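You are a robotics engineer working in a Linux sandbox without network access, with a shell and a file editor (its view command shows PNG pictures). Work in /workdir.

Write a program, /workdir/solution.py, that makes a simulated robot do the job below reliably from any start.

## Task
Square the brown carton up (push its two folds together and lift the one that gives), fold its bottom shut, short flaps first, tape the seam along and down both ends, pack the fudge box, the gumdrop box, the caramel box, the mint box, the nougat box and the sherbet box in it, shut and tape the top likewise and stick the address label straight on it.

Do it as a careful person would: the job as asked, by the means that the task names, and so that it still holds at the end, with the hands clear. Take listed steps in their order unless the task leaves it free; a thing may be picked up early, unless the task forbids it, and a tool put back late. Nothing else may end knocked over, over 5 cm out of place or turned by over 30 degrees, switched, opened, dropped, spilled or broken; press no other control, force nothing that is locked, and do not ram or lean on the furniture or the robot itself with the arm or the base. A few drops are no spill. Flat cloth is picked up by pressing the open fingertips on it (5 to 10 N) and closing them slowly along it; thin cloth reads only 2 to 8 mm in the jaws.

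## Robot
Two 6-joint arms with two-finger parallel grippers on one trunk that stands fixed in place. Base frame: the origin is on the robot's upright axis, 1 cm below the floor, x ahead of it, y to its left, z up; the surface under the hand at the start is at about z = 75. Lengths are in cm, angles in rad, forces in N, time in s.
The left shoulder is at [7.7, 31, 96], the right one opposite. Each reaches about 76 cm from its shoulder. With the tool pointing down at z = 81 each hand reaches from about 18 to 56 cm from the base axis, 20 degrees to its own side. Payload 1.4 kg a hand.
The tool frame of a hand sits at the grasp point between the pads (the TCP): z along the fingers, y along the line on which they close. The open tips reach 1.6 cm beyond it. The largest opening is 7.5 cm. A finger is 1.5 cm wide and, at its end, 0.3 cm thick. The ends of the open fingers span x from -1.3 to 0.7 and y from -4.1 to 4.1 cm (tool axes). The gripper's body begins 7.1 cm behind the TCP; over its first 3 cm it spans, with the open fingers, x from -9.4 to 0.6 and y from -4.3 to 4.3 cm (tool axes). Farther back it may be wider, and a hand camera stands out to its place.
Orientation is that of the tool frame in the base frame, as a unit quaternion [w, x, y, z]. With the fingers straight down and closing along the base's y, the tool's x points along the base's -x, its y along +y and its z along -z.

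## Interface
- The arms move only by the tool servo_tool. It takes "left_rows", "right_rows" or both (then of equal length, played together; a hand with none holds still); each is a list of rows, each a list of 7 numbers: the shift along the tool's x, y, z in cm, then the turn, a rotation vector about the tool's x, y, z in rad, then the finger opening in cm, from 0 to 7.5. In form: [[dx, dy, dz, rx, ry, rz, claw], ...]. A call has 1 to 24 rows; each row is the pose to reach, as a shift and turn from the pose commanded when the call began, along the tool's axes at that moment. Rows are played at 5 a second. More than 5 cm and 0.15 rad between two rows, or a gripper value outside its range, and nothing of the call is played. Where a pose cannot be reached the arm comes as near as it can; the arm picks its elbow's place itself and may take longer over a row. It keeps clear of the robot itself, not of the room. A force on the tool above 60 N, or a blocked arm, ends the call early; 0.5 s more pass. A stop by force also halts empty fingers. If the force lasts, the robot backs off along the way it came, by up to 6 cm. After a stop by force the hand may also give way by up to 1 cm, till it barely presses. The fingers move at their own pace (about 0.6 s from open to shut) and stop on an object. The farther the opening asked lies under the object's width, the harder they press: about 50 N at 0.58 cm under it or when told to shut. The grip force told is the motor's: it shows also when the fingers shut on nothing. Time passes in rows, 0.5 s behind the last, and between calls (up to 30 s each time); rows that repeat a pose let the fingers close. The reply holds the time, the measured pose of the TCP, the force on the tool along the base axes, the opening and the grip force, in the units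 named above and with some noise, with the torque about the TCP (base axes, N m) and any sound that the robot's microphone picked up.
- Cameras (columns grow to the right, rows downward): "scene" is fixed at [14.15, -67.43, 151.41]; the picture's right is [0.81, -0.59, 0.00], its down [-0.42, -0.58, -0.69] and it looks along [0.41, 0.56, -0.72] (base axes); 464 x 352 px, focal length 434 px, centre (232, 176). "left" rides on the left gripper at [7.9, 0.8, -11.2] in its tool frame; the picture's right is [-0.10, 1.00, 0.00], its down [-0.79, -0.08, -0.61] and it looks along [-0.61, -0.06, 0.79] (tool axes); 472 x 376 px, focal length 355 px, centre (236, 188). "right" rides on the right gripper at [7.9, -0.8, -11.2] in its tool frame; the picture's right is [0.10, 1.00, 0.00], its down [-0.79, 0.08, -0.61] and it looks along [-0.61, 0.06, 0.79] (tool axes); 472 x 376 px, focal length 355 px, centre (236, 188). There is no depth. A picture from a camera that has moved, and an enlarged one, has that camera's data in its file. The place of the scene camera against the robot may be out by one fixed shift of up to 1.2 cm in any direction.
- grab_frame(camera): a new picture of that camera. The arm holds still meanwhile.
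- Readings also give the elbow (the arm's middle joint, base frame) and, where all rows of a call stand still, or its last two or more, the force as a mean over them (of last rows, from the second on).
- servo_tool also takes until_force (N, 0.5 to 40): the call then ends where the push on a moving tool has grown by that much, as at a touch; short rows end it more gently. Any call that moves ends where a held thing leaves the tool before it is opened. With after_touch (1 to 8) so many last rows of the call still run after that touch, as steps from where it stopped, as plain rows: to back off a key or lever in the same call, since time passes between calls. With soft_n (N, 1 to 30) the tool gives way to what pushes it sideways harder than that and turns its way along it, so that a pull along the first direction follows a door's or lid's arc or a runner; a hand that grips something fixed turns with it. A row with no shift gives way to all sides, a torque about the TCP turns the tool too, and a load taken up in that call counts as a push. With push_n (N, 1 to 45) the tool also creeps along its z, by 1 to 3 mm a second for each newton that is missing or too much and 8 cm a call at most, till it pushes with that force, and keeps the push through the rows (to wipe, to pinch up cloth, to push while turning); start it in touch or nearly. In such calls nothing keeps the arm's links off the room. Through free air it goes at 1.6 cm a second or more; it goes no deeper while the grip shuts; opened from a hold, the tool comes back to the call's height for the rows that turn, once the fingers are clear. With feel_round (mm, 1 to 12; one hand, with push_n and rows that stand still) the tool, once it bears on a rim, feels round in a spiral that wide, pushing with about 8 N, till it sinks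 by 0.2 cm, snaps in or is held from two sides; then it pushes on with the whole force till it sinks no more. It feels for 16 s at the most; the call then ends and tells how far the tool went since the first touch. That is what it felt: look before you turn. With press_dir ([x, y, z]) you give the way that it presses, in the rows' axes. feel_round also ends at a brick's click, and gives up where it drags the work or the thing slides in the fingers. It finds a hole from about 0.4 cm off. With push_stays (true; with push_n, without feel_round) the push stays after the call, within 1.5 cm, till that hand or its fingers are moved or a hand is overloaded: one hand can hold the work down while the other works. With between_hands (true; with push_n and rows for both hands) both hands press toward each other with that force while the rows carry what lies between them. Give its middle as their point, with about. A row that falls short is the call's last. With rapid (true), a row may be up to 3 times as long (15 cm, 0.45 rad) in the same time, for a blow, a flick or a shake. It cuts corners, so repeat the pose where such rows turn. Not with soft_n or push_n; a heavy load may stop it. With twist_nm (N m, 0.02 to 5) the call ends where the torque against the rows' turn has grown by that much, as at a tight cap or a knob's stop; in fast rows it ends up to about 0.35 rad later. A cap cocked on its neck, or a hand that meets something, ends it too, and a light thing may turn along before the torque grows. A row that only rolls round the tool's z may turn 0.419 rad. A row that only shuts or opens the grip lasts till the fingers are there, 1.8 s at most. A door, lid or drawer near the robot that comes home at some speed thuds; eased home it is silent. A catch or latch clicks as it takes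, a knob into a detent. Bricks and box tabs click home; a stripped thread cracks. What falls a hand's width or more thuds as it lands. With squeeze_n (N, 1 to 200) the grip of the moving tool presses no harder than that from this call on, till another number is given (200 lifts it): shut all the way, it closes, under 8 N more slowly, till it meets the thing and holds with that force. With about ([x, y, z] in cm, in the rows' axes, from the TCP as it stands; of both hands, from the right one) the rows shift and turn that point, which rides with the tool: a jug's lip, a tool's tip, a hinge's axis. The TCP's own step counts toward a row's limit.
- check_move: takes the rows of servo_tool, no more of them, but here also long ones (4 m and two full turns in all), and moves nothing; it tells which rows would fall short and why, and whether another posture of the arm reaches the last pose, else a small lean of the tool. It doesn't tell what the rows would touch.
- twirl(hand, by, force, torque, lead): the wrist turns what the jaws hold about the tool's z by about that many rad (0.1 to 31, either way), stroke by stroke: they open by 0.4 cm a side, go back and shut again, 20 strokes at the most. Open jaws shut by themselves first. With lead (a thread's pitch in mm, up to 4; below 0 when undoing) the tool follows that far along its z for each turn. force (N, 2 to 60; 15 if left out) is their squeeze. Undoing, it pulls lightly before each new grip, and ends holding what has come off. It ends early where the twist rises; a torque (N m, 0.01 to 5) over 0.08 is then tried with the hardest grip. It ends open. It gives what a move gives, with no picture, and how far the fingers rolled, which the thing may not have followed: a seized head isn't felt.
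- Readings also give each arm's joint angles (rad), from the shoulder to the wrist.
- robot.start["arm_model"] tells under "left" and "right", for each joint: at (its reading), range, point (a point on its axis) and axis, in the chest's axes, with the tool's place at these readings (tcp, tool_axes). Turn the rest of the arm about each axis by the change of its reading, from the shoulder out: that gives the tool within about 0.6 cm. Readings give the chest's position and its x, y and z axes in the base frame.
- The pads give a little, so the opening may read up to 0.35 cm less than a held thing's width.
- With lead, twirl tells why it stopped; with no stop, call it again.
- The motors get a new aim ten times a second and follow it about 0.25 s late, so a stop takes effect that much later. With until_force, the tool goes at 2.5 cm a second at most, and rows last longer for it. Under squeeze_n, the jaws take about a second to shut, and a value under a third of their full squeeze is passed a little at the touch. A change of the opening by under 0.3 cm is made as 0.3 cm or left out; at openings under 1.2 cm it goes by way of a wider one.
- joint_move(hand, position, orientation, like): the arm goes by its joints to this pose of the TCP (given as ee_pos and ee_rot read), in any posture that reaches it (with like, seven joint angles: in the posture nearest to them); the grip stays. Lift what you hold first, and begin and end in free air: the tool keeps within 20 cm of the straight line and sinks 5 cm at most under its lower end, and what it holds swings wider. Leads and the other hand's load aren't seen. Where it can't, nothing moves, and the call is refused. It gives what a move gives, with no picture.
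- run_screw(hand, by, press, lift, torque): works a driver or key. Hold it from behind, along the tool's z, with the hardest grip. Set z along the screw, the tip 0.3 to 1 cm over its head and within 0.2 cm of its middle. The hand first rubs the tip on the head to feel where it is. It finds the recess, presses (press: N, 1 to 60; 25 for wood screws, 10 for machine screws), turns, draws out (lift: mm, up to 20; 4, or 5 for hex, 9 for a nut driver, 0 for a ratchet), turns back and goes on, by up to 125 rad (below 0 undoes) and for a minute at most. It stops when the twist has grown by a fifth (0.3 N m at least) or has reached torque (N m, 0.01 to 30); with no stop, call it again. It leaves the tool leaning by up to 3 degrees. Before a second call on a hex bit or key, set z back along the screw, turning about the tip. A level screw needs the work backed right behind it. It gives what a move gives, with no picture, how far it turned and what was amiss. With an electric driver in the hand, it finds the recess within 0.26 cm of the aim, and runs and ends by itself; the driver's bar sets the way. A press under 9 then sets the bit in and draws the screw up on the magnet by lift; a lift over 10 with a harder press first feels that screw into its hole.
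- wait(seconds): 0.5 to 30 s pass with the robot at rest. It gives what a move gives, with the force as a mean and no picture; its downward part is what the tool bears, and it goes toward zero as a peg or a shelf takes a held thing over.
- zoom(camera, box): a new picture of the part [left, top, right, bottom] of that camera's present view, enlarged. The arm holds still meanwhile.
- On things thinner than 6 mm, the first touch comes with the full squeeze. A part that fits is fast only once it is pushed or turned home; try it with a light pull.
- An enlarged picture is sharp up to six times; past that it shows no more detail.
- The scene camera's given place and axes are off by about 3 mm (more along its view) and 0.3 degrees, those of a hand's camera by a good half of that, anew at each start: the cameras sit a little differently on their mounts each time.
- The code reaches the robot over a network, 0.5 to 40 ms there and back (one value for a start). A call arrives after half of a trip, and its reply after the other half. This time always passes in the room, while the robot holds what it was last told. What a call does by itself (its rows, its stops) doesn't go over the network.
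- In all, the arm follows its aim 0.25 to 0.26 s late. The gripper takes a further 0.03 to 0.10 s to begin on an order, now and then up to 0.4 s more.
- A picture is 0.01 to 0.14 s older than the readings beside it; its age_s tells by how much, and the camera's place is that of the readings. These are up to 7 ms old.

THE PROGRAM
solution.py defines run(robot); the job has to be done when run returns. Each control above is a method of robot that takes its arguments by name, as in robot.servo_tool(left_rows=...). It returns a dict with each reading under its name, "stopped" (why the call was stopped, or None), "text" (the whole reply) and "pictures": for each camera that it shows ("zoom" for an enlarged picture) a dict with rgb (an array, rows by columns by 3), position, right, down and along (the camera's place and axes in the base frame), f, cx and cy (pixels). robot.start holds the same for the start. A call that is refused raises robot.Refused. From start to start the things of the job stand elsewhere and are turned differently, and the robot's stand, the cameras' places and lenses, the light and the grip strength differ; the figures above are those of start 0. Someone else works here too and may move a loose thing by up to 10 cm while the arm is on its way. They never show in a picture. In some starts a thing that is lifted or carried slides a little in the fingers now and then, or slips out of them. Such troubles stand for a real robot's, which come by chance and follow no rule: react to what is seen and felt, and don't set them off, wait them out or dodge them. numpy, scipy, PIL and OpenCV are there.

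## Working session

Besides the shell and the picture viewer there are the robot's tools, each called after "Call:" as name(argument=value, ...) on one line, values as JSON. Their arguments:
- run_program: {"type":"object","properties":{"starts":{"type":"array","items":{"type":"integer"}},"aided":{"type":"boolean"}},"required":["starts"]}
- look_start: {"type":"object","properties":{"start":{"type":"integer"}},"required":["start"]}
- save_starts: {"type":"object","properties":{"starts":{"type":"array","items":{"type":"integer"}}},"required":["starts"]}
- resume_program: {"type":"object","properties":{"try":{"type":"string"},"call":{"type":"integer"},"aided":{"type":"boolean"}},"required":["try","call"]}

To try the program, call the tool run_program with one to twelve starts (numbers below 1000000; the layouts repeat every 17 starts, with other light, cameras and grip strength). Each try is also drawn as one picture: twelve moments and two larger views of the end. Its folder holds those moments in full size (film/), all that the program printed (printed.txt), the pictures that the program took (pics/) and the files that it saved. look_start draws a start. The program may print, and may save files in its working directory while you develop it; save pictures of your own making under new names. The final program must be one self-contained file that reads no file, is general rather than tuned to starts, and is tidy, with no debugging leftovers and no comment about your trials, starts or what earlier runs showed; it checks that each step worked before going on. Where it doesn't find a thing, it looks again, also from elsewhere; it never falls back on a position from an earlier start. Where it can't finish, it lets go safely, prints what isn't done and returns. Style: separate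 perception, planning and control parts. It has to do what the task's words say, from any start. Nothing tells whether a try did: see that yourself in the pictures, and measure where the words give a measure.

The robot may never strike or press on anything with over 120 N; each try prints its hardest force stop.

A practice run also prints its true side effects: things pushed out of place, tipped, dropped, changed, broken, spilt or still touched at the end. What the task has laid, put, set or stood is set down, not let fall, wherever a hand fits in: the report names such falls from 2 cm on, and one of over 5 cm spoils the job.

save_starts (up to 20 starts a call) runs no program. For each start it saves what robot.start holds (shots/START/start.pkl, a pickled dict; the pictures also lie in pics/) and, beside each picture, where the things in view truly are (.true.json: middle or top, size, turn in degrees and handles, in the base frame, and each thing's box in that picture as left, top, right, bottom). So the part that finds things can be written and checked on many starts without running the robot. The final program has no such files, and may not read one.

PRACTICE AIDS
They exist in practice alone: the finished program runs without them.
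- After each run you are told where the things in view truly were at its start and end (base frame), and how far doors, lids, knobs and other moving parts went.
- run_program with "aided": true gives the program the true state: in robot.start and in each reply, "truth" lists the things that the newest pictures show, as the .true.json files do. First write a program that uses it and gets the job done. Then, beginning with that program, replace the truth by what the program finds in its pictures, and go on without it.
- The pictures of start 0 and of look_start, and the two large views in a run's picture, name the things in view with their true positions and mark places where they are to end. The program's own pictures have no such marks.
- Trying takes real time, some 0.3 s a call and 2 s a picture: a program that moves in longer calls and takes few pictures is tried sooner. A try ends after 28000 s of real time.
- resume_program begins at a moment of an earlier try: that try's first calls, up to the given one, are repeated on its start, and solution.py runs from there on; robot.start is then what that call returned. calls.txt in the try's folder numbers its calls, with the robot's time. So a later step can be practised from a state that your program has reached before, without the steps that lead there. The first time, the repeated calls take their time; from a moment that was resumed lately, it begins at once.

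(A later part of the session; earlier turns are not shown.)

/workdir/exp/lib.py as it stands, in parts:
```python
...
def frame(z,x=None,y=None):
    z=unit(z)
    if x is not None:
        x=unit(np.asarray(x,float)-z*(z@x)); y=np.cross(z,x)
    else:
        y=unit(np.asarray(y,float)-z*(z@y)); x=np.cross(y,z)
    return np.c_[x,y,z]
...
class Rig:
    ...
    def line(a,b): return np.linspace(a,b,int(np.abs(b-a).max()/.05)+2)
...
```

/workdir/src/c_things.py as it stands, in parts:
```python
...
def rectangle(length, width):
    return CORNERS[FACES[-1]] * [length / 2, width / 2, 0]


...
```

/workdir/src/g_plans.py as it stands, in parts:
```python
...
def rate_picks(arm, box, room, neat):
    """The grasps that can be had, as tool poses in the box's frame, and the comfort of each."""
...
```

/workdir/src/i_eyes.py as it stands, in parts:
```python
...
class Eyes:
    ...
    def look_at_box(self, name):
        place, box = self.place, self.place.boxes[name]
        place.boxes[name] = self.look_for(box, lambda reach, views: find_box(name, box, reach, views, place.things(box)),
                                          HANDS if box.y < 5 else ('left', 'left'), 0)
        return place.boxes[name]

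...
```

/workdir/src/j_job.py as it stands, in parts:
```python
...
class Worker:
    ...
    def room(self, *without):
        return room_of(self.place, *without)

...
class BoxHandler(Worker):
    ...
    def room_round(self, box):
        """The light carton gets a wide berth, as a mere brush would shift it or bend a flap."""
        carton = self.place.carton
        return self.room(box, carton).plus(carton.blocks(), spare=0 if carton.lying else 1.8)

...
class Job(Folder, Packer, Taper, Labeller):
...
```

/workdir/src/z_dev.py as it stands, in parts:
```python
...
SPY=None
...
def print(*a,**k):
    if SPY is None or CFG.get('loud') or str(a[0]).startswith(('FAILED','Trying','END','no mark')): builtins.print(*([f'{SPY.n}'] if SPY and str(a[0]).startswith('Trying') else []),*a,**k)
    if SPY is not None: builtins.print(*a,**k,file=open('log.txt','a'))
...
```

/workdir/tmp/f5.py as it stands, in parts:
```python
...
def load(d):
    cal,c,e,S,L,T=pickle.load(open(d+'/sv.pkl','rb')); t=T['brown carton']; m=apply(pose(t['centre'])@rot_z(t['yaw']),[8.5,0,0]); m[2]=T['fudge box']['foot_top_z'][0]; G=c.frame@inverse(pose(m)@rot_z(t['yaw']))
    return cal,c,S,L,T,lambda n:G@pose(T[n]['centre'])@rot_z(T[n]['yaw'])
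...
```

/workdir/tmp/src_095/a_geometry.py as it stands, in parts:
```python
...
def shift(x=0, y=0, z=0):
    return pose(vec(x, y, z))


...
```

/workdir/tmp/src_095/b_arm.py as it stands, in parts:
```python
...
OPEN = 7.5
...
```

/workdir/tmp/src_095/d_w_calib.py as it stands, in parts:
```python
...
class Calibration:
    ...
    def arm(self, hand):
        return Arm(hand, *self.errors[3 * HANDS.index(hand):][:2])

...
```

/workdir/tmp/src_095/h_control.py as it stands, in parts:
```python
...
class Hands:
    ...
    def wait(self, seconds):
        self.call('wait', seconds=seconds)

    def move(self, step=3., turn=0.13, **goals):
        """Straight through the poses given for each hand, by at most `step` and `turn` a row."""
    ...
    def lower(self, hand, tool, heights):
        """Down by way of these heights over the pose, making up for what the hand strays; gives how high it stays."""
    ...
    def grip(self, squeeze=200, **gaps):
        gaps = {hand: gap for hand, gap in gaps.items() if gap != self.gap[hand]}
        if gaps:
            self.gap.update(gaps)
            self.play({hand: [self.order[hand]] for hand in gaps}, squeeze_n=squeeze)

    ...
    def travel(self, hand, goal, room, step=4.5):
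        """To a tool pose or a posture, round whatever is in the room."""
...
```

```bash
cd /workdir && cat src/z_dev.py
```

```text
# ---- development harness (not in the final build) ----
import pickle, time, traceback
np.set_printoptions(precision=2, suppress=True, linewidth=160)
class Spy:
    def __init__(s, robot):
        s.r=robot; s.start=robot.start; s.Refused=robot.Refused; s.n=0; s.truth={}; s.fresh={}; s.log=[]; s.take(robot.start); s.said=set(); s.pics=0
    def take(s, r):
        s.last=r
        if 'truth' in r: s.fresh.update({t['name']:t for t in r['truth']}); s.truth.update(s.fresh)
    def __getattr__(s, name):
        def f(**k):
            s.n+=1; r=getattr(s.r,name)(**k)
            if name in('servo_tool','wait') and 'travel' not in [f.name for f in traceback.extract_stack()]: s.fresh={}
            s.take(r)
            if name in('grab_frame','zoom'): s.pics+=1
            for l in r['text'].split('\n'):
                if not l.startswith(('left_','right_','clock','chest','left joints allow','right joints allow')) and 'times; it has' not in l and 'stops so far' not in l and l.strip() and l!='taken' and 'rip' not in l.split(): print(f'   [{s.n}]',l[:140])
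            return r
        return f
import json, os, sys
CFG=json.load(open('/workdir/dev.json'))
WALLS={'front':(0,8.65),'back':(0,-8.65),'left':(-12.2,0),'right':(12.2,0)}
def true_carton(F):
    """middle, yaw, tilt, angles from the true state"""
    g=lambda n:F.get('brown carton '+n); A={n.split()[2][0]+n.split()[3][0]:t['now'] for n,t in F.items() if 'now' in t and n.startswith('brown')}
    th=A.get('rw',A.get('lw',180-A.get('bw',np.nan))); A['rw']=th; th=90 if np.isnan(th) else th; P,Q=[],[]
    for w,(x,y) in WALLS.items():
        c=np.array([x-y*cos(th),y*sin(th),0]); t=F.get('brown carton') if w=='front' else g(w+' wall'); d=np.array([np.sign(y),0,0]) if y else np.sign(x)*np.array([cos(th),-sin(th),0])
        if t: P.append(c); Q.append(t['centre'])
        for e,s in (('bottom',-1),('top',1)):
            t=g(f'{w} {e} flap')
            if t: p=c+[0,0,s*(4.7 if x else 5.07)]; P+=[p,p+8*s*d]; Q+=[t['pivot'],np.array(t['pivot'])+8*np.array(t['axis'])]
    if len(P)<3: return None
    P,Q=np.array(P,float),np.array(Q,float); R=Rotation.align_vectors(Q-Q.mean(0),P-P.mean(0))[0].as_matrix()
    true_carton.R=R
    return Q.mean(0)-R@P.mean(0),wrap(bearing(R[:,0])+90,180)-90,np.degrees(np.arccos(min(1,abs(R[2,2])))),A
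def tc(tag=''):
    t=true_carton(SPY.fresh)
    if t is None: return tag+' (no truth)'
    m,yaw,tilt,A=t; m=apply(JOB.dev['G'],m); end='t' if JOB.place.carton.other_end_shut else 'b'
    return f"{tag} T({m[0]:.1f},{m[1]:.1f},{yaw+bearing(JOB.dev['G'][:3,0]):.0f}) t{tilt:.0f} c{A.get('rw',A.get('lw',0)):.0f} "+' '.join(f'{k}{v:.0f}' for k,v in sorted(A.items()) if k[1]!='w' and abs(v)>1.5 and (k[1]==end or abs(v-90)>4))
def dbg(tag='',size=50,at=None):
    v=JOB.eyes.close_up(JOB.place.carton.point(0,0,12) if at is None else at,size); cv2.imwrite(f'dbg{SPY.n:04d}.png',np.clip(np.exp(v.level)-4,0,255).astype(np.uint8)[...,::-1] if 'zoom' not in SPY.last['pictures'] else SPY.last['pictures']['zoom']['rgb'][...,::-1])
    if tag!='': print('  ',SPY.n,tc(str(tag)))
def lag(tag='',hs=HANDS):
    h=JOB.hands; R=JOB.place.carton.frame[:3,:3]; F=lambda v,n=1:' '.join(f'{x:.{n}f}' for x in v)
    print('  ',SPY.n,tag,*[f"| {k[0]} tip {F(apply(inverse(JOB.place.carton.frame),h.fingertip(k)))} lag {F((apply(h.order[k],FINGERTIP)-apply(h.read_pose(k),FINGERTIP))@R)} F {F(np.array(h.reading[k+'_contact_force'])@R,0)} g{h.opening(k):.1f}/{h.reading[k+'_finger_force']:.0f}" for k in hs])
def _wrap(cls,name,after):
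    f=getattr(cls,name)
    def g(s,*a,**k):
        r=f(s,*a,**k); after(s,r,*a); return r
    setattr(cls,name,g)
def _seen(s,c,*a):
    if CFG.get('v',1) and 'G' in JOB.dev: print(f"  {SPY.n} see({c.x:.1f},{c.y:.1f},{c.yaw:.0f}) c{c.corner:.0f} "+' '.join(f'{n}{getattr(c,n):.0f}' for n in FLAPS if abs(getattr(c,n))>1.5),tc('|'))
_wrap(Eyes,'look_at_carton',_seen)
SHOTS=[]
_wrap(Eyes,'shoot',lambda s,r,*a:SHOTS.append(r))
def _logged(name):
    f=getattr(Eyes,name)
    def g(s,*a,**k):
        import copy
        del SHOTS[:]; before=copy.deepcopy(s.place); r=None
        try: r=f(s,*a,**k); return r
        finally:
            if SPY: save(f'look{SPY.n:04d}.pkl',dict(name=name,before=before,a=a,k=k,shots=SHOTS,r=r,truth=SPY.fresh,cal=s.calibration,G=JOB.dev.get('G')))
    setattr(Eyes,name,g)
for _n in ('look_at_carton','look_at_box','look_at_gun','look_at_label','look_at_laid_label','look_at_tape'): _logged(_n)
def _surveyed(s,r):
    t=SPY.truth.get('brown carton'); c=s.place.carton; JOB.dev['gun0']=SPY.truth.get('red tape gun')
    if t: m=apply(pose(t['centre'])@rot_z(t['yaw']),[8.5,0,0]); m[2]=t['foot_top_z'][0]; JOB.dev['G']=c.frame@inverse(pose(m)@rot_z(t['yaw']))
_wrap(Eyes,'survey',_surveyed)
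class _P(pickle.Pickler):
    def persistent_id(s,o):
        if isinstance(o,Spy): return 'SPY'
        if isinstance(o,type) and globals().get(o.__name__) is o: return o.__name__
class _U(pickle.Unpickler):
    def persistent_load(s,p): return globals()[p]
def save(name,o): _P(open(name,'wb')).dump(o)
def restore(name): return _U(open(name,'rb')).load()
SPY=None
import builtins
def print(*a,**k):
    if SPY is None or CFG.get('loud') or str(a[0]).startswith(('FAILED','Trying','END','no mark')): builtins.print(*([f'{SPY.n}'] if SPY and str(a[0]).startswith('Trying') else []),*a,**k)
    if SPY is not None: builtins.print(*a,**k,file=open('log.txt','a'))
def summary():
    T=SPY.truth; J=JOB; dbg('',40); t=true_carton(SPY.fresh) or true_carton(T); l=T['address label']; g=T.get('red tape gun'); g0=J.dev.get('gun0')
    print('END',tc(),'label',np.round(apply(inverse(pose(t[0])@rot_z(t[1])),l['centre']),1),'%.1f'%wrap(l['yaw']+90-t[1],180),l['foot_top_z'],'gun',g0 and (np.subtract(g['centre'],g0['centre']).round(1),g['yaw']-g0['yaw']))
def gun_in_hand(tag):
    J=JOB; h=J.hands; dbg('',50,h.tool('right')[:3,3]-8*UP); t=SPY.fresh.get('red tape gun')
    if t and 'handles' in t:
        F=inverse(h.tool('right')@inverse(J.grasp))@J.dev['G']; print('  ',SPY.n,tag,'gun centre',(apply(F,t['centre'])-[15.35,1.69,0]).round(1),'handle',apply(F,t['handles'][0]).round(1),'roller',J.roller().round(1),tc())
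def _around(cls,name,before=None,after=None):
    f=getattr(cls,name)
    def g(s,*a,**k):
        on=SPY is not None and 'G' in JOB.dev
        if on and before: before(s,*a)
        r=f(s,*a,**k)
        if on and after: after(s,r,*a)
        return r
    setattr(cls,name,g)
_around(Taper,'tape_first_half',lambda s:gun_in_hand('start'),lambda s,r:gun_in_hand('half'))
_around(Taper,'tape_second_half',None,lambda s,r:gun_in_hand('end'))
_around(Taper,'roll',None,lambda s,r,*st:print('     ',SPY.n,np.round(st[-1],1),s.roller().round(1)))
_mv=Hands.move
def _move(s,*a,**k):
    who=sys._getframe(1); tag=f'{who.f_code.co_name}:{who.f_lineno-who.f_code.co_firstlineno}'
    if SPY is not None and who.f_code.co_name in CFG.get('split',[]):
        hs=[h for h in HANDS if h in k]
        for i in range(len(np.reshape(k[hs[0]],(-1,4,4)))):
            _mv(s,*a,**{**k,**{h:np.reshape(k[h],(-1,4,4))[i] for h in hs}}); lag(f'. {tag}/{i}',hs); dbg('   =')
            with contextlib.suppress(Exception): print('        ',tips())
        return
    try: return _mv(s,*a,**k)
    finally:
        if SPY is not None and 'G' in JOB.dev and who.f_code.co_name!='roll':
            lag('. '+tag,[h for h in HANDS if h in k or s.busy(h)])
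            if {f.name for f in traceback.extract_stack()}&set(CFG.get('trace',[])): dbg('   =')
Hands.move=_move
PLAYS=[]
def _travelled(s,r,h,*a):
    if s.load[h] is None: PLAYS.append((h,s.ordered_joints(h),s.ideal[h].solve(s.sent[h])[0],s.joints(h))); save('plays.pkl',PLAYS)
_around(Hands,'travel',None,_travelled)
_around(Hands,'grip',None,lambda s,r,*a:a and print('  ',SPY.n,'gripped',[(s.opening(h),s.reading[h+'_finger_force']) for h in HANDS]))
_around(Hands,'aim_anew',lambda s,h,o:print('  ',SPY.n,'sync',h,place_of(s.order[h]-s.read_pose(h)).round(1)))
def _lab(s,l,*a):
    t=SPY.fresh.get('address label'); print('  ',SPY.n,'label (%.1f,%.1f,%.1f) b%.0f'%(l.x,l.y,l.yaw,l.bent),t and (apply(JOB.dev['G'],t['centre']).round(1),t['yaw']+90,t['foot_top_z']))
_around(Eyes,'look_at_laid_label',None,_lab); _around(Eyes,'look_at_label',None,_lab)
def _box(s,b,n):
    t=SPY.fresh.get(n+' box'); print('  ',SPY.n,n,'(%.1f,%.1f,%.0f)'%(b.x,b.y,b.yaw),b.size.round(1),t and ((place_of(b.middle)-apply(JOB.dev['G'],t['centre'])).round(1),round(wrap(b.yaw-t['yaw']-90,180)),t['size']))
_around(Eyes,'look_at_box',None,_box)
def _packed(s,r,n):
    c=true_carton(SPY.fresh)
    if c: print('  ',SPY.n,'in:',*[f"{k[0]}{np.round(apply(inverse(pose(c[0])@rot_z(c[1])),t['centre']),1)}{wrap(t['yaw']+90-c[1],180):.0f}/{t['tilt']}" for k in BOXES for t in [SPY.fresh.get(k+' box')] if t and k not in s.place.boxes])
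_around(Packer,'pack',None,_packed)
def run(robot):
    global SPY,JOB
    SPY=Spy(robot); first=0; key=lambda r:[r['clock'],r['left_ee_pos'],r['right_ee_pos']]
    if robot.start['clock']>0:
        import glob
        for f in sorted(glob.glob('/workdir/runs/*/mark*.json'))[::-1]:
            k=json.load(open(f))
            if abs(k[0]-robot.start['clock'])<4 and np.allclose(k[1:],key(robot.start)[1:],atol=.5): break
        else: print('no mark',key(robot.start)); return
        JOB,first,SPY.n,T=restore(f[:-4]+'pkl'); SPY.truth={**T,**SPY.truth}; N=Job(SPY)
        JOB.hands.__dict__.setdefault('sent',dict(JOB.hands.order))
        for a,b in ((JOB,N),(JOB.hands,N.hands),(JOB.eyes,N.eyes),(JOB.place,N.place)): a.__dict__.update({**b.__dict__,**a.__dict__})
    else: JOB=Job(SPY); JOB.dev={}
    for i,(what,step) in enumerate(JOB.steps()):
        if i<first: continue
        t0=time.process_time()
        try: step()
        except Exception as e:
            print('FAILED',what,SPY.n,repr(e),' < '.join(f'{f.name}:{f.lineno}' for f in traceback.extract_tb(e.__traceback__)[::-1][:5])); save('fail.pkl',JOB)
            if 'G' in JOB.dev: dbg('end')
            return
        print(f'#{i} {what[:14]} @{SPY.n} {time.process_time()-t0:.0f}s'); save(f'mark{i}.pkl',(JOB,i+1,SPY.n,SPY.truth)); json.dump(key(JOB.hands.reading),open(f'mark{i}.json','w'))
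        if i>=CFG.get('until',99): return
    if 'G' in JOB.dev: summary()


def tips():
    t=true_carton(SPY.fresh); h=JOB.hands
    return ' '.join(str(np.round(h.fingertip(k)[2]-JOB.place.table,1)) for k in HANDS)+' z%.1f'%(apply(JOB.dev['G'],t[0])[2]-JOB.place.table)+' inK '+' '.join(str(np.round(true_carton.R.T@(apply(inverse(JOB.dev['G']),h.fingertip(k))-t[0]),1)) for k in HANDS)
```

```bash
cd /workdir && for r in 088_start1 089_start1 090_start6 091_start1; do echo "=== $r"; awk '/^def tips/{f=1} f' runs/$r/solution.py | tail -n +4 | cut -c1-260; done; head -c 1500 runs/090_start6/printed.txt
```

```text
=== 088_start1


_steps=Job.steps
def _exp(s):
    hands=s.hands; k={42:0,34:1}.get(int(SPY.truth['fudge box']['centre'][0]),2); dice=np.random.default_rng(k)
    W=[0]; n=0; ev=[]
    def go(rows,tag,**k):
        t=hands.reading['clock']; r=hands.call('servo_tool',left_rows=rows,**k)
        if 'crack' in r['text']: ev.append(tag)
        if r['stopped']: hands.order['left']=hands.read_pose('left')
        return f"{r['left_finger_gap']-W[0]:.2f}/{r['left_finger_force']:.1f}"+('S' if r['stopped'] else '')+('CRACK' if 'crack' in r['text'] else '')
    G=lambda *g:[[0,0,0,0,0,0,float(x)] for x in g]
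    for name in BOXES:
        w=W[0]=min(SPY.truth[name+' box']['size'][:2]); mode=('G32','GS','G50')[(k+n)%3]; out=[]; del ev[:]
        for i in range(15):
            if i%3==0:
                try:
                    box=s.eyes.look_at_box(name)
                    _,picks,comfort=rate_picks(hands.arm['left'],box,s.room_round(box),True); pick=picks[comfort.argmax()]
                    hands.grip(left=OPEN); hands.travel('left',shift(z=5)@pick,s.room()); hands.move(left=shift(z=3.5)@pick)
                    pick=pose(place_of(shift(z=3.5)@pick-hands.tool('left')))@pick; hands.move(left=pick,step=1.2)
                except Exception as e: break
            g=w+.3+dice.uniform(0,.06); b=.5 if mode=='G50' else .33; o=[go(G(w+1.3,w+.95),'pre',squeeze_n=200)]
            while g>w-.5:
                o.append(go(G(g+b,g),'close'))
                if hands.reading['left_finger_force']>=2.5 or ev: break
                g-=.07
            o=f'{g-w:.2f}='+','.join(o[-3:])
            if mode=='GS': g=0; o+='+'+go(G(0),'squeeze',squeeze_n=5)
            hands.gap['left']=g
            o+='>'+go([hands.row('left',shift(z=z)@pick) for z in (1,2,3,4,4,4,4)],'lift')
            if i%3==0: dbg('',20,box.place); t=SPY.truth[name+' box']; o+=f"[z{t['foot_top_z'][0]-s.place.table:.1f},t{t['tilt']}]"
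            go([hands.row('left',shift(z=z)@pick) for z in (3,2,1,0)],'lift')
            out.append(o); hands.gap['left']=OPEN; go(G(OPEN),'open',squeeze_n=200)
            if i%3==2 or ev: hands.insist(left=shift(z=5)@pick)
            if ev: break
        if out: n+=1; print('X',name,w,mode,len(out),','.join(ev) or '-',*out)
Job.steps=lambda s:_steps(s)[:1]+[('exp',lambda:_exp(s))]
summary=lambda:None
=== 089_start1


_steps=Job.steps
def _exp(s):
    hands=s.hands; k={42:0,34:1}.get(int(SPY.truth['fudge box']['centre'][0]),2); dice=np.random.default_rng(k)
    W=[0]; n=0; ev=[]
    def go(rows,tag,**k):
        t=hands.reading['clock']; r=hands.call('servo_tool',left_rows=rows,**k)
        if 'crack' in r['text']: ev.append(tag)
        if r['stopped']: hands.order['left']=hands.read_pose('left')
        return f"{r['clock']-t:.1f}:{r['left_finger_gap']-W[0]:.2f}/{r['left_finger_force']:.1f}"+('S' if r['stopped'] else '')+('CRACK' if 'crack' in r['text'] else '')
    def mv(p):
        with contextlib.suppress(Trouble): _mv(hands,left=p,step=1.2)
        r=hands.reading
        if 'crack' in r['text']: ev.append('move')
        return f"{r['left_finger_gap']-W[0]:.2f}/{r['left_finger_force']:.1f}"+('S' if r['stopped'] else '')
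    G=lambda *g:[[0,0,0,0,0,0,float(x)] for x in g]
    for name in BOXES:
        w=W[0]=min(SPY.truth[name+' box']['size'][:2]); b=(.5,.7)[(k+n)%2]; out=[]; del ev[:]
        for i in range(12):
            if i%2==0:
                try:
                    box=s.eyes.look_at_box(name)
                    _,picks,comfort=rate_picks(hands.arm['left'],box,s.room_round(box),True); pick=picks[comfort.argmax()]
                    hands.grip(left=OPEN); hands.travel('left',shift(z=5)@pick,s.room()); hands.move(left=shift(z=3.5)@pick)
                    pick=pose(place_of(shift(z=3.5)@pick-hands.tool('left')))@pick; hands.move(left=pick,step=1.2)
                except Exception as e: break
            g=w+.25+dice.uniform(0,.07); o=[go(G(w+1.3),'pre')]
            while g>w-.4:
                o.append(go(G(g+b,g),'close'))
                if hands.reading['left_finger_force']>=2.5 or ev: break
                g-=.07
            hands.gap['left']=g if g>w-.4 else g+.07
            o=f'{g-w:.2f}='+','.join(o[-3:])+'>'+mv(shift(z=4)@pick)
            if i%2==0: dbg('',20,box.place); t=SPY.truth[name+' box']; o+=f"[z{t['foot_top_z'][0]-s.place.table:.1f},t{t['tilt']}]"
            mv(pick); out.append(o); hands.gap['left']=OPEN; go(G(OPEN),'open')
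            if i%2==1 or ev: mv(shift(z=6)@pick); mv(shift(z=6)@pick)
            if ev: break
        if out: n+=1; print('X',name,w,b,len(out),','.join(ev) or '-',*out)
Job.steps=lambda s:_steps(s)[:1]+[('exp',lambda:_exp(s))]
summary=lambda:None
=== 090_start6


_steps=Job.steps
def _exp(s):
    hands=s.hands; dice=np.random.default_rng(0); out=[]
    box=s.eyes.look_at_box('fudge'); w=4.8
    _,picks,comfort=rate_picks(hands.arm['left'],box,s.room_round(box),True); pick=shift(z=.3)@picks[comfort.argmax()]
    hands.grip(left=OPEN); hands.travel('left',shift(z=5)@pick,s.room()); hands.move(left=shift(z=3.5)@pick)
    pick=pose(place_of(shift(z=3.5)@pick-hands.tool('left')))@pick; hands.move(left=pick,step=1.2)
    def go(tag,g,rows,**k):
        t=hands.reading['clock']; r=hands.call('servo_tool',left_rows=rows,**{'squeeze_n':200,**k})
        out.append((tag,g-w,r['clock']-t,r['left_finger_gap']-w,r['left_finger_force'],bool(r['stopped'])))
        if r['stopped']:
            hands.order['left']=hands.read_pose('left'); hands.gap['left']=w+1
            with contextlib.suppress(Trouble): _mv(hands,left=pick)
    G=lambda *g:[[0,0,0,0,0,0,float(x)] for x in g]
    M=lambda d,*g:[[0,0,-d*((len(g)-1-i)%2),0,0,0,float(x)] for i,x in enumerate(g)]
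    go('pre',0,G(0),squeeze_n=20); go('pre',w+1,G(w+1))
    for i in range(70):
        for v in range(7):
            g=w+dice.uniform(-.05,.2); b=g+.65
            if v==0: go('two',g,G(b,g))
            if v==1: go('mov',g,M(.15,b,b,g,g,g,g))
            if v==2: go('two4',g,G(b,g),squeeze_n=4)
            if v==3: go('rep',g,G(b,b,g,g,g,g))
            if v==4: go('mov2',g,M(.15,b,g))
            if v==5: go('both',g,G(b,g),right_rows=[[0,0,-.5,0,0,0,7.5],[0,0,0,0,0,0,7.5]])
            if v==6: go('rapid',g,M(.15,b,b,g,g),rapid=True)
    pickle.dump(out,open('out.pkl','wb'))
    hands.gap['left']=0; hands.grip(left=OPEN); hands.move(left=shift(z=5)@pick)
Job.steps=lambda s:_steps(s)[:1]+[('exp',lambda:_exp(s))]
summary=lambda:None
=== 091_start1


_steps=Job.steps
def _exp(s):
    hands=s.hands; W=[0]; ev=[]
    def go(rows,tag,**k):
        t=hands.reading['clock']; r=hands.call('servo_tool',left_rows=rows,**k)
        if 'crack' in r['text']: ev.append(tag)
        if r['stopped']: hands.order['left']=hands.read_pose('left')
        return f"{r['clock']-t:.1f}:{r['left_finger_gap']-W[0]:.2f}/{r['left_finger_force']:.0f}"+('S' if r['stopped'] else '')+('CRACK' if 'crack' in r['text'] else '')
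    def mv(p):
        with contextlib.suppress(Trouble): _mv(hands,left=p,step=1.2)
        if 'crack' in hands.reading['text']: ev.append('move')
    G=lambda *g:[[0,0,0,0,0,0,float(x)] for x in g]
    for name,(skew,roll) in dict(fudge=(15,0),mint=(0,12),caramel=(15,0),gumdrop=(0,12),nougat=(15,0),sherbet=(0,12)).items():
        w=W[0]=min(SPY.truth[name+' box']['size'][:2]); out=[]; del ev[:]
        for i in range(28):
            if i%4==0:
                try:
                    box=s.eyes.look_at_box(name)
                    _,picks,comfort=rate_picks(hands.arm['left'],box,s.room_round(box),True); pick=picks[comfort.argmax()]
                    hands.grip(left=OPEN); hands.travel('left',shift(z=5)@pick,s.room()); hands.move(left=shift(z=3.5)@pick)
                    pick=pose(place_of(shift(z=3.5)@pick-hands.tool('left')))@pick; hands.move(left=pick,step=1.2)
                except Exception as e: break
            F=pose(apply(pick,FINGERTIP),box.frame[:3,:3]); sg=(-1)**i
            mv(shift(z=.07*roll)@F@rot_z(skew*((i+1)%2))@rot_x(sg*roll)@inverse(F)@pick)
            o=go(G(0),'close',squeeze_n=5); hands.wait(2); o+=f">{hands.opening('left')-w:.2f}"; out.append(o)
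            if 'crack' in hands.reading['text']: ev.append('wait')
            go(G(OPEN),'open',squeeze_n=200)
            if i%4==3 or ev: mv(shift(z=6)@pick); mv(shift(z=6)@pick)
            if ev: break
        if out: print('X',name,w,f'{skew}/{roll}',len(out),','.join(ev) or '-',*out)
Job.steps=lambda s:_steps(s)[:1]+[('exp',lambda:_exp(s))]
summary=lambda:None
```

```bash
cd /workdir && cat > tmp/o90.py <<'E'
import pickle,numpy as np,cv2
o=pickle.load(open('runs/090_start6/out.pkl','rb'))
tags=['two','mov','two4','rep','mov2','both','rapid']
img=np.full((2*330,4*330,3),255,np.uint8)
for k,t in enumerate(tags):
    r=[x for x in o if x[0]==t]
    print(t,len(r),'dur',np.percentile([x[2] for x in r],[5,50,95]).round(1),'stops',sum(x[5] for x in r),'hi:',[(round(x[1],2),round(x[2],1),round(x[3],2),x[4]) for x in r if x[4]>11])
    X,Y=k%4*330,k//4*330
    cv2.putText(img,t,(X+10,Y+20),0,.6,(0,0,0))
    cv2.rectangle(img,(X+5,Y+5),(X+325,Y+325),(0,0,0))
    for f in (5,10,15,20): cv2.line(img,(X+5,int(Y+320-f*12)),(X+325,int(Y+320-f*12)),(200,200,200))
    for x in r: cv2.circle(img,(int(X+15+(x[1]+.05)*1200),int(Y+320-min(x[4],26)*12)),3,(255,0,0) if x[2]<2.2 else (0,0,255),-1)
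cv2.imwrite('tmp/m.png',img)
E
python3 tmp/o90.py; grep -h '^X' runs/091_start*/log.txt | cut -c1-420
```

```text
two 70 dur [0.9 1.3 4. ] stops 0 hi: [(-0.03, 1.6, -0.05, 12.1)]
mov 70 dur [1.7 1.7 1.8] stops 0 hi: [(-0.01, 1.7, -0.19, 41.4), (-0.05, 1.8, -0.05, 12.5), (-0.05, 1.8, -0.05, 12.6)]
two4 70 dur [0.9 1.3 1.4] stops 0 hi: [(-0.04, 1.1, -0.03, 12.0), (-0.03, 1.3, -0.05, 12.2), (-0.04, 0.9, -0.05, 12.7), (-0.03, 1.3, -0.05, 11.4)]
rep 70 dur [1.7 2.1 2.4] stops 1 hi: [(-0.05, 1.4, -0.19, 45.3), (-0.05, 2.3, -0.07, 11.7), (-0.05, 2.3, -0.07, 11.8)]
mov2 70 dur [0.9 1.4 1.5] stops 0 hi: [(-0.03, 1.4, -0.05, 11.5)]
both 70 dur [0.9 1.4 1.5] stops 0 hi: [(-0.03, 1.5, -0.05, 12.1), (-0.03, 1.4, -0.05, 11.9)]
rapid 70 dur [1.3 1.3 1.4] stops 0 hi: [(-0.04, 1.3, -0.05, 12.2), (-0.04, 1.3, -0.05, 11.5)]
X fudge 5.4 15/0 10 wait 2.1:0.07/4>0.07 2.1:0.00/6>0.00 1.9:0.03/4>0.03 1.9:0.03/3>0.03 2.1:0.03/3>0.03 2.1:-0.04/6>-0.04 1.9:0.03/4>0.03 1.9:0.07/4>0.07 2.2:-0.04/5>-0.04 2.7:-0.38/11>-0.88
X mint 4.7 0/12 28 - 2.3:0.16/4>0.16 2.3:0.16/5>0.16 2.5:0.09/8>0.09 2.4:0.16/4>0.16 2.5:0.16/5>0.16 2.5:0.16/5>0.16 2.5:0.13/8>0.13 2.3:0.16/5>0.16 2.6:0.13/8>0.13 2.5:0.16/5>0.16 2.5:0.09/8>0.09 2.5:0.16/4>0.16 2.5:0.09/7>0.09 2.3:0.16/4>0.16 2.6:0.09/8>0.09 2.5:0.16/5>0.16 2.5:0.13/9>0.09 2.5:0.16/4>0.16 2.3:0.16/4>0.16 2.3:0.16/5>0.16 2.5:0.16/6>0.16 2.5:0.16/6>0.16 2.5:0.16/5>0.16 2.5:0.16/6>0.16 2.5:0.09/8>0.09
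X caramel 5.2 15/0 28 - 2.3:0.04/9>0.04 2.1:0.04/9>0.04 2.3:0.04/9>0.04 2.3:0.04/8>0.04 2.3:0.04/9>0.04 2.3:0.04/8>0.04 2.1:0.04/10>0.04 2.1:0.16/4>0.16 2.3:0.08/8>0.08 2.1:0.04/8>0.04 2.5:0.08/6>0.08 2.3:0.04/9>0.04 2.3:0.04/6>0.04 2.1:0.12/4>0.12 2.3:0.08/7>0.08 2.1:0.16/5>0.16 2.3:0.08/8>0.08 2.1:0.04/9>0.04 2.7:-0.15/20>-0.11 2.8:-0.18/5>-0.18 2.6:-0.22/8>-0.22 2.3:-0.15/5>-0.15 2.5:-0.22/10>-0.22 2.9:-0.26/6>-0.
X gumdrop 5.2 0/12 28 - 1.9:0.31/4>0.31 2.1:0.31/8>0.31 1.9:0.31/6>0.31 1.9:0.31/6>0.31 1.9:0.31/6>0.31 2.4:0.27/9>0.27 2.1:0.31/6>0.31 2.1:0.27/5>0.27 2.0:0.31/6>0.31 2.2:0.31/8>0.31 2.5:0.27/8>0.27 2.5:0.31/7>0.31 2.1:0.31/5>0.31 1.9:0.27/7>0.27 1.9:0.31/5>0.31 2.0:0.31/7>0.31 2.1:0.31/5>0.31 1.9:0.27/5>0.27 2.1:0.27/9>0.27 2.0:0.27/6>0.27 2.2:0.31/8>0.31 2.1:0.27/6>0.27 1.9:0.31/6>0.31 2.1:0.31/7>0.31 1.9:0.31/4>0
X fudge 5.1 15/0 28 - 1.9:0.70/5>0.70 2.5:-0.23/4>-0.23 2.0:0.61/6>0.61 2.6:-0.26/7>-0.26 1.9:0.67/4>0.67 2.5:-0.26/6>-0.26 1.9:0.70/5>0.70 2.5:-0.23/5>-0.23 1.9:0.64/8>0.64 2.5:-0.23/5>-0.23 2.0:0.64/7>0.64 2.4:-0.23/4>-0.23 5.1:-5.10/0>-5.10 5.2:-5.10/0>-5.10 5.3:-5.10/0>-5.10 5.3:-5.10/16>-5.10 1.9:0.61/4>0.61 2.6:-0.20/5>-0.20 2.0:0.61/5>0.61 2.5:-0.20/5>-0.20 1.9:0.61/6>0.61 2.7:-0.20/5>-0.20 2.5:0.55/6>0.55 2.3
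X mint 4.4 0/12 17 close 2.6:0.18/5>0.18 2.8:0.09/8>0.09 2.7:0.15/6>0.12 3.6:-0.17/4>-0.14 2.9:-0.11/5>-0.11 2.9:-0.14/4>-0.14 2.9:-0.11/5>-0.11 2.9:-0.14/4>-0.14 3.0:-0.14/8>-0.14 2.8:-0.14/5>-0.14 2.8:-0.11/6>-0.11 2.7:-0.14/4>-0.14 2.9:-0.11/8>-0.11 2.9:-0.19/7>-0.19 2.9:-0.05/4>-0.05 2.8:-0.14/5>-0.14 3.6:-0.25/6CRACK>-0.25
X caramel 4.9 15/0 4 close 2.1:0.67/7>0.67 2.5:-0.14/5>-0.14 1.8:0.64/19>0.70 3.4:-0.58/15CRACK>-0.67
X gumdrop 4.9 0/12 1 close 3.2:-0.32/0CRACK>-0.84
X nougat 4.3 15/0 5 close 2.5:0.51/6>0.51 3.1:-0.27/5>-0.27 2.5:0.37/7>0.37 3.2:-0.38/6>-0.38 2.5:0.05/11CRACK>-0.62
X sherbet 4.7 0/12 28 close 5.5:1.27/4>1.27 2.5:-0.03/7>-0.03 2.3:0.35/5>0.35 3.6:0.32/5>0.32 2.3:0.29/8>0.29 2.3:0.55/9>0.55 2.1:0.64/4>0.64 1.9:0.67/4>0.67 2.5:0.08/6>0.08 2.3:0.26/9>0.26 2.3:0.20/8>0.20 2.5:0.17/5>0.17 2.5:0.20/5>0.20 2.4:0.46/5>0.46 2.3:0.46/6>0.46 2.2:0.49/8>0.49 2.4:0.23/7>0.23 2.1:0.49/5>0.49 2.2:0.46/6>0.46 2.1:0.46/6>0.46 3.2:0.00/6>0.00 2.4:0.29/9>0.29 2.2:0.38/3>0.38 2.1:0.35/3>0.35 2.3:0.
```

View /workdir/tmp/m.png

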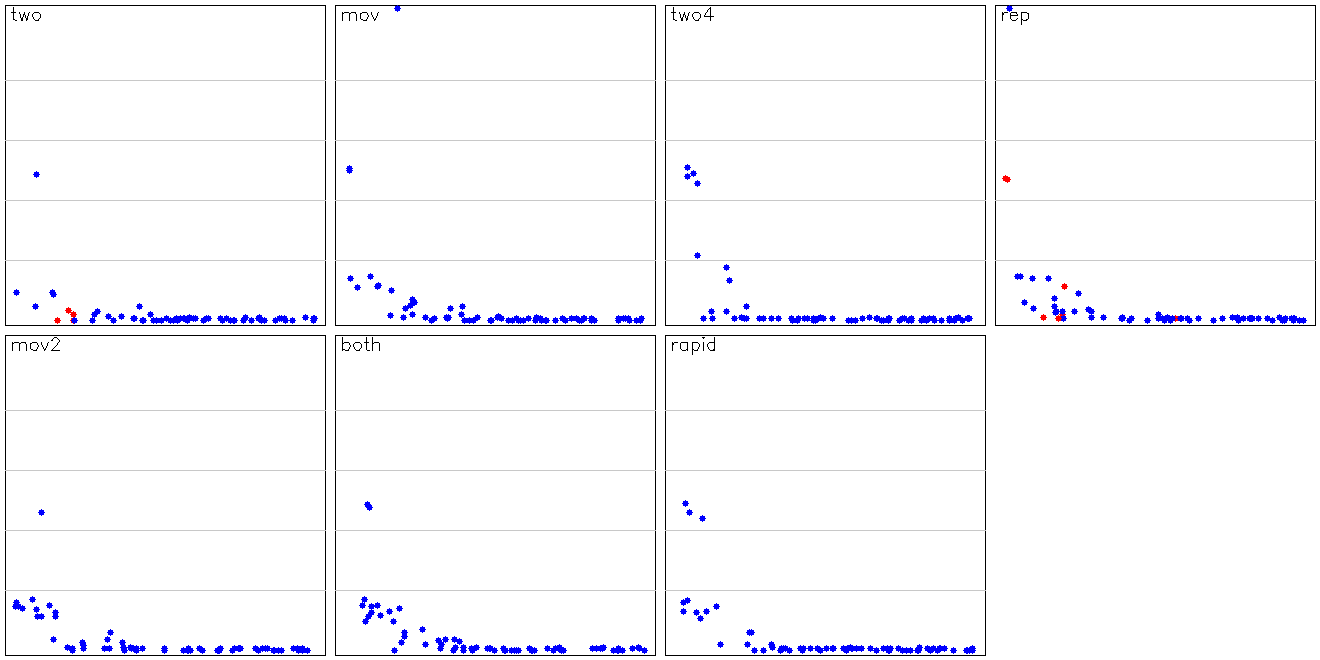

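```bash
cd /workdir && cat > tmp/x.py <<'E'
_steps=Job.steps
def _exp(s):
    hands=s.hands; R=SPY.r; out=[]
    box=s.eyes.look_at_box('fudge')
    picks,comfort=rate_picks(hands.arm['left'],box,s.room_round(box),True); pick=picks[comfort.argmax()]
    hands.grip(left=OPEN); hands.travel('left',shift(z=5)@pick,s.room()); hands.lower('left',pick,[4.8,4.1,3.6,0])
    rd=lambda r:(r.get('clock'),r.get('left_finger_gap'),r.get('left_finger_force'))
    r=R.check_move(left_rows=[[0,0,0,0,0,0,7.5]]); builtins.print(r.keys(),r['text'][:300])
    polls={'check':lambda:R.check_move(left_rows=[[0,0,0,0,0,0,7.5]]),'grab':lambda:R.grab_frame(camera='left')}
    poll=polls['check' if 'left_finger_gap' in r else 'grab']
    for i,(d,sq) in enumerate([(0,5),(.15,5),(.15,5),(.15,10),(.15,2)]):
        t0=R.wait(seconds=.5)['clock']
        tr=[rd(R.servo_tool(left_rows=[[0,0,-d,0,0,0,0]],squeeze_n=sq))]
        for k in range(30 if d else 4):
            time.sleep(.05); tr.append(rd(poll()))
        builtins.print(d,sq,' '.join(f'{t-t0:.2f}:{g:.2f}/{f:.0f}' for t,g,f in tr))
        R.servo_tool(left_rows=[[0,0,0,0,0,0,7.5],[0,0,d,0,0,0,7.5]],squeeze_n=200)
    hands.move(left=shift(z=5)@pick)
Job.steps=lambda s:_steps(s)[:1]+[('exp',lambda:_exp(s))]
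summary=lambda:None
E
./build tmp/x.py; grep '^#' runs/090_start6/log.txt
```

```text
#0 look over the  @61 22s
#1 exp @565 2s
```

Call:
run_program(starts=[6], aided=true)

```text
start 6: the program ran to its end; ended at 132 s after 68 calls; force stops 0; side effects: none; picture: runs/101_start6/film.png
truly, at the start (base frame, cm): brown carton middle [45.2, -4.4, 74.2], turned -111.0 degrees; fudge box middle [27.3, 17.7, 75.6], turned -115.0 degrees; brown carton inside top [41.0, -2.8, 82.8], turned -111.0 degrees; gumdrop box middle [29.5, 27.8, 75.3], turned -112.0 degrees; caramel box middle [41.0, 22.1, 75.5], turned -98.0 degrees; mint box middle [63.0, 19.7, 75.0], turned -176.0 degrees; nougat box middle [50.8, 17.8, 75.3], turned -84.0 degrees; sherbet box middle [41.2, 35.2, 75.4], turned 2.0 degrees; address label middle [64.1, -36.0, 81.5], turned -113.0 degrees; brown carton back bottom flap middle [30.4, -16.9, 75.1], turned to 0.0 degrees (shut 90.0, open 0.0); brown carton right bottom flap middle [29.5, -20.4, 74.5], turned to -0.0 degrees (shut 90.0, open 0.0); brown carton back wall middle [39.2, -20.3, 75.1], turned to 178.0 degrees (shut 90.0, open 0.0); brown carton front bottom flap middle [36.4, -1.0, 74.2], turned to 0.0 degrees (shut 90.0, open 0.0); brown carton left bottom flap middle [38.0, 2.1, 74.8], turned to 0.0 degrees (shut 90.0, open 0.0); brown carton right wall middle [37.9, -23.6, 74.5], turned to 2.0 degrees (shut 90.0, open 0.0); brown carton left wall middle [46.4, -1.1, 74.8], turned to 2.0 degrees (shut 90.0, open 0.0)
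truly, at the end (base frame, cm): fudge box middle [27.3, 17.7, 75.6], turned -115.0 degrees; brown carton inside top [41.0, -2.8, 82.8], turned -111.0 degrees; gumdrop box middle [29.5, 27.8, 75.3], turned -112.0 degrees; caramel box middle [41.0, 22.1, 75.5], turned -98.0 degrees; mint box middle [63.0, 19.7, 75.0], turned -176.0 degrees; nougat box middle [50.8, 17.8, 75.3], turned -84.0 degrees; sherbet box middle [41.2, 35.2, 75.4], turned 2.0 degrees; address label middle [64.1, -36.0, 81.5], turned -113.0 degrees; brown carton left bottom flap middle [38.0, 2.1, 74.8], turned to 0.0 degrees (shut 90.0, open 0.0); brown carton front bottom flap middle [36.4, -1.0, 74.2], turned to 0.0 degrees (shut 90.0, open 0.0); brown carton left wall middle [46.4, -1.1, 74.8], turned to 2.0 degrees (shut 90.0, open 0.0); brown carton left top flap middle [54.8, -4.3, 74.8], turned to 0.0 degrees (shut 90.0, open 0.0); brown carton front top flap middle [54.0, -7.7, 74.2], turned to 0.0 degrees (shut 90.0, open 0.0); brown carton back bottom flap middle [30.4, -16.9, 75.1], turned to 0.0 degrees (shut 90.0, open 0.0)
truly, parts that move: brown carton back bottom flap turns from 90 (shut) to 0 (open) degrees: 0 at the start, 0 to 0 on the way, 0 at the end; brown carton right bottom flap turns from 90 (shut) to 0 (open) degrees: -0 at the start, -0 to -0 on the way, -0 at the end; brown carton back wall turns from 90 (shut) to 0 (open) degrees: 178 at the start, 178 to 178 on the way, 178 at the end; brown carton front bottom flap turns from 90 (shut) to 0 (open) degrees: 0 at the start, 0 to 0 on the way, 0 at the end; brown carton left bottom flap turns from 90 (shut) to 0 (open) degrees: 0 at the start, 0 to 0 on the way, 0 at the end; brown carton right wall turns from 90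 (shut) to 0 (open) degrees: 2 at the start, 2 to 2 on the way, 2 at the end; brown carton left wall turns from 90 (shut) to 0 (open) degrees: 2 at the start, 2 to 2 on the way, 2 at the end; brown carton left top flap turns from 90 (shut) to 0 (open) degrees: 0 at the start, 0 to 0 on the way, 0 at the end
FAILED exp 67 Trouble("a goal is out of the left arm's reach") travel:1888 < g:3103 < _exp:3177 < <lambda>:3190 < run:3157
```

```bash
cd /workdir && ./show rate_picks box_grasps plan_transfer box_load; grep '^#' runs/101_start6/log.txt
```

```text
# g_plans.py
def rate_picks(arm, box, room, neat):
    """The grasps that can be had, as tool poses in the box's frame, and the comfort of each."""
    along, pitch, flip = grid(np.linspace(-1, 1, 7) * (box.size[0] / 2 - 1.7), np.arange(-78, 79, 6), [0, 180])
    roll, skew = grid([0], [0, -6, 6]) if neat else grid([0, -9, 9, -18, 18], [0, -7, 7, -14, 14, -21, 21])
    grasps = box_grasps(box, along[:, None], pitch[:, None], flip[:, None], roll, skew)
    fits = ((np.abs(along)[:, None] + box.size[1] / 2 * np.abs(sin(skew)) < box.size[0] / 2 - 1.6)
            & (box.size[1] + np.abs(sin(skew)) + 1.2 < OPEN * cos(skew) * cos(roll))
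            & (OPEN * np.abs(sin(roll)) + 1.1 < box.size[2]))
    comfort = np.full(fits.shape, -np.inf)
    comfort[fits] = rate_paths(arm, from_above(box.frame @ grasps[fits], 5), room.plus(grasped=box.blocks()), OPEN, 0)
    comfort -= 0.022 * np.abs(roll) + 0.001 * skew ** 2
    usable = np.flatnonzero(np.isfinite(comfort).any(1))
    return grasps[usable, comfort[usable].argmax(1)], (comfort.max(1) - 0.03 * along ** 2 - 0.001 * np.abs(pitch))[usable]
# g_plans.py
def box_grasps(box, along, pitch, flip, roll=0, skew=0):
    """Tool poses in the box's frame, with the fingertips just over the table and the pads about `along` the box."""
    up = max(0.2, box.size[2] - 3.2) + 0.9 * np.abs(sin(pitch)) + 4 * np.abs(sin(roll))
    tip = shift(along, 0, up) @ rot_z(flip + skew) @ shift(-1.2 * sin(pitch)) @ rot_x(roll) @ rot_y(180 + pitch)
    return tip @ pose(-FINGERTIP)
# g_plans.py
def plan_transfer(arm, box, goals, merits, room, goal_room, release, neat):
    """The index of the best goal frame, and the poses at which to take the box and to set it down there."""
    grasps, comfort = rate_picks(arm, box, room, neat)
    puts = goals[:, None] @ grasps
    ease = rate_paths(arm, from_above(puts.reshape(-1, 4, 4), 5), goal_room, release, 0).reshape(puts.shape[:2])
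    goal, grasp = np.unravel_index(best_of(ease + merits[:, None] + comfort, 'move the box'), ease.shape)
    return goal, box.frame @ grasps[grasp], puts[goal, grasp]
# g_plans.py
def box_load(box, in_tool):
    """Balls that cover a box whose frame has this pose in the tool's."""
    radius = box.size[2] / 2
    return np.c_[apply(in_tool, rectangle(*np.abs(box.size[:2] - 2 * radius)) + radius * UP), np.full(4, radius + 0.3)]
#0 look over the  @61 27s
```

```bash
cd /workdir && sed -i 's/pick=picks\[comfort.argmax()\]/pick=box.frame@picks[comfort.argmax()]/' tmp/x.py && ./build tmp/x.py
```

```text
(no output)
```

Call:
resume_program(try="101_start6", call=61, aided=true)

```text
start 6: the program ran to its end; ended at 119 s after 19 calls; force stops 0; side effects: parcel fudge is still touched; picture: runs/102_start6/film.png
truly, at the start (base frame, cm): brown carton middle [45.2, -4.4, 74.2], turned -111.0 degrees; fudge box middle [27.3, 17.7, 75.6], turned -115.0 degrees; brown carton inside top [41.0, -2.8, 82.8], turned -111.0 degrees; gumdrop box middle [29.5, 27.8, 75.3], turned -112.0 degrees; caramel box middle [41.0, 22.1, 75.5], turned -98.0 degrees; mint box middle [63.0, 19.7, 75.0], turned -176.0 degrees; nougat box middle [50.8, 17.8, 75.3], turned -84.0 degrees; sherbet box middle [41.2, 35.2, 75.4], turned 2.0 degrees; address label middle [64.1, -36.0, 81.5], turned -113.0 degrees; brown carton back bottom flap middle [30.4, -16.9, 75.1], turned to 0.0 degrees (shut 90.0, open 0.0); brown carton right bottom flap middle [29.5, -20.4, 74.5], turned to -0.0 degrees (shut 90.0, open 0.0); brown carton back wall middle [39.2, -20.3, 75.1], turned to 178.0 degrees (shut 90.0, open 0.0); brown carton front bottom flap middle [36.4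, -1.0, 74.2], turned to 0.0 degrees (shut 90.0, open 0.0); brown carton left bottom flap middle [38.0, 2.1, 74.8], turned to 0.0 degrees (shut 90.0, open 0.0); brown carton right wall middle [37.9, -23.6, 74.5], turned to 2.0 degrees (shut 90.0, open 0.0); brown carton left wall middle [46.4, -1.1, 74.8], turned to 2.0 degrees (shut 90.0, open 0.0)
truly, at the end (base frame, cm): fudge box middle [27.3, 17.6, 75.6], turned -115.0 degrees; brown carton inside top [41.0, -2.8, 82.8], turned -111.0 degrees; gumdrop box middle [29.5, 27.8, 75.3], turned -112.0 degrees; caramel box middle [41.0, 22.1, 75.5], turned -98.0 degrees; mint box middle [63.0, 19.7, 75.0], turned -176.0 degrees; nougat box middle [50.8, 17.8, 75.3], turned -84.0 degrees; sherbet box middle [41.2, 35.2, 75.4], turned 2.0 degrees; address label middle [64.1, -36.0, 81.5], turned -113.0 degrees; brown carton left bottom flap middle [38.0, 2.1, 74.8], turned to 0.0 degrees (shut 90.0, open 0.0); brown carton front bottom flap middle [36.4, -1.0, 74.2], turned to 0.0 degrees (shut 90.0, open 0.0); brown carton left wall middle [46.4, -1.1, 74.8], turned to 2.0 degrees (shut 90.0, open 0.0); brown carton back bottom flap middle [30.4, -16.9, 75.1], turned to 0.0 degrees (shut 90.0, open 0.0); brown carton left top flap middle [54.8, -4.3, 74.8], turned to 0.0 degrees (shut 90.0, open 0.0); brown carton front top flap middle [54.0, -7.7, 74.2], turned to 0.0 degrees (shut 90.0, open 0.0); brown carton right bottom flap middle [29.5, -20.4, 74.5], turned to -0.0 degrees (shut 90.0, open 0.0); brown carton back wall middle [39.2, -20.3, 75.1], turned to 178.0 degrees (shut 90.0, open 0.0)
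truly, parts that move: brown carton back bottom flap turns from 90 (shut) to 0 (open) degrees: 0 at the start, 0 to 0 on the way, 0 at the end; brown carton right bottom flap turns from 90 (shut) to 0 (open) degrees: -0 at the start, -0 to -0 on the way, -0 at the end; brown carton back wall turns from 90 (shut) to 0 (open) degrees: 178 at the start, 178 to 178 on the way, 178 at the end; brown carton front bottom flap turns from 90 (shut) to 0 (open) degrees: 0 at the start, 0 to 0 on the way, 0 at the end; brown carton left bottom flap turns from 90 (shut) to 0 (open) degrees: 0 at the start, 0 to 0 on the way, 0 at the end; brown carton right wall turns from 90 (shut) to 0 (open) degrees: 2 at the start, 2 to 2 on the way, 2 at the end; brown carton left wall turns from 90 (shut) to 0 (open) degrees: 2 at the start, 2 to 2 on the way, 2 at the end; brown carton left top flap turns from 90 (shut) to 0 (open) degrees: 0 at the start, 0 to 0 on the way, 0 at the end
dict_keys(['stopped', 'text', 'every row is in reach', 'truth', 'pictures']) every row is in reach
FAILED exp 72 TypeError("unsupported operand type(s) for -: 'NoneType' and 'float'") <genexpr>:3187 < _exp:3187 < <lambda>:3190 < run:3157
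```

```bash
cd /workdir && cat > tmp/x.py <<'E'
_steps=Job.steps
def _exp(s):
    hands=s.hands; R=SPY.r; out=[]; dice=np.random.default_rng(0)
    box=s.place.boxes['fudge']; box=s.eyes.look_at_box('fudge')
    picks,comfort=rate_picks(hands.arm['left'],box,s.room_round(box),True); pick=box.frame@picks[comfort.argmax()]
    hands.grip(left=OPEN); hands.travel('left',shift(z=5)@pick,s.room()); hands.lower('left',pick,[4.8,4.1,3.6,0])
    rd=lambda r:(r.get('clock'),r.get('left_finger_gap'),r.get('left_finger_force'))
    for i,(d,sq,g) in enumerate([(0,5,0),(0,5,0),(.15,5,0),(.15,5,0),(.6,5,0),(.15,10,0),(0,10,0),(.15,2,0),(0,1,0),(0,5,4),(.15,5,4),(0,5,4.6),(.15,5,4.6)]):
        t0=R.wait(seconds=.5)['clock']
        tr=[rd(R.servo_tool(left_rows=[[0,0,-d,0,0,0,g]],squeeze_n=sq))]
        for k in range(5):
            tr.append(rd(R.wait(seconds=.5)))
        builtins.print(d,sq,g,' '.join(f'{t-t0:.2f}:{g:.2f}/{f:.0f}' for t,g,f in tr))
        R.servo_tool(left_rows=[[0,0,0,0,0,0,7.5],[0,0,d,0,0,0,7.5]],squeeze_n=200)
    hands.move(left=shift(z=5)@pick)
Job.steps=lambda s:_steps(s)[:1]+[('exp',lambda:_exp(s))]
summary=lambda:None
E
./build tmp/x.py
```

```text
(no output)
```

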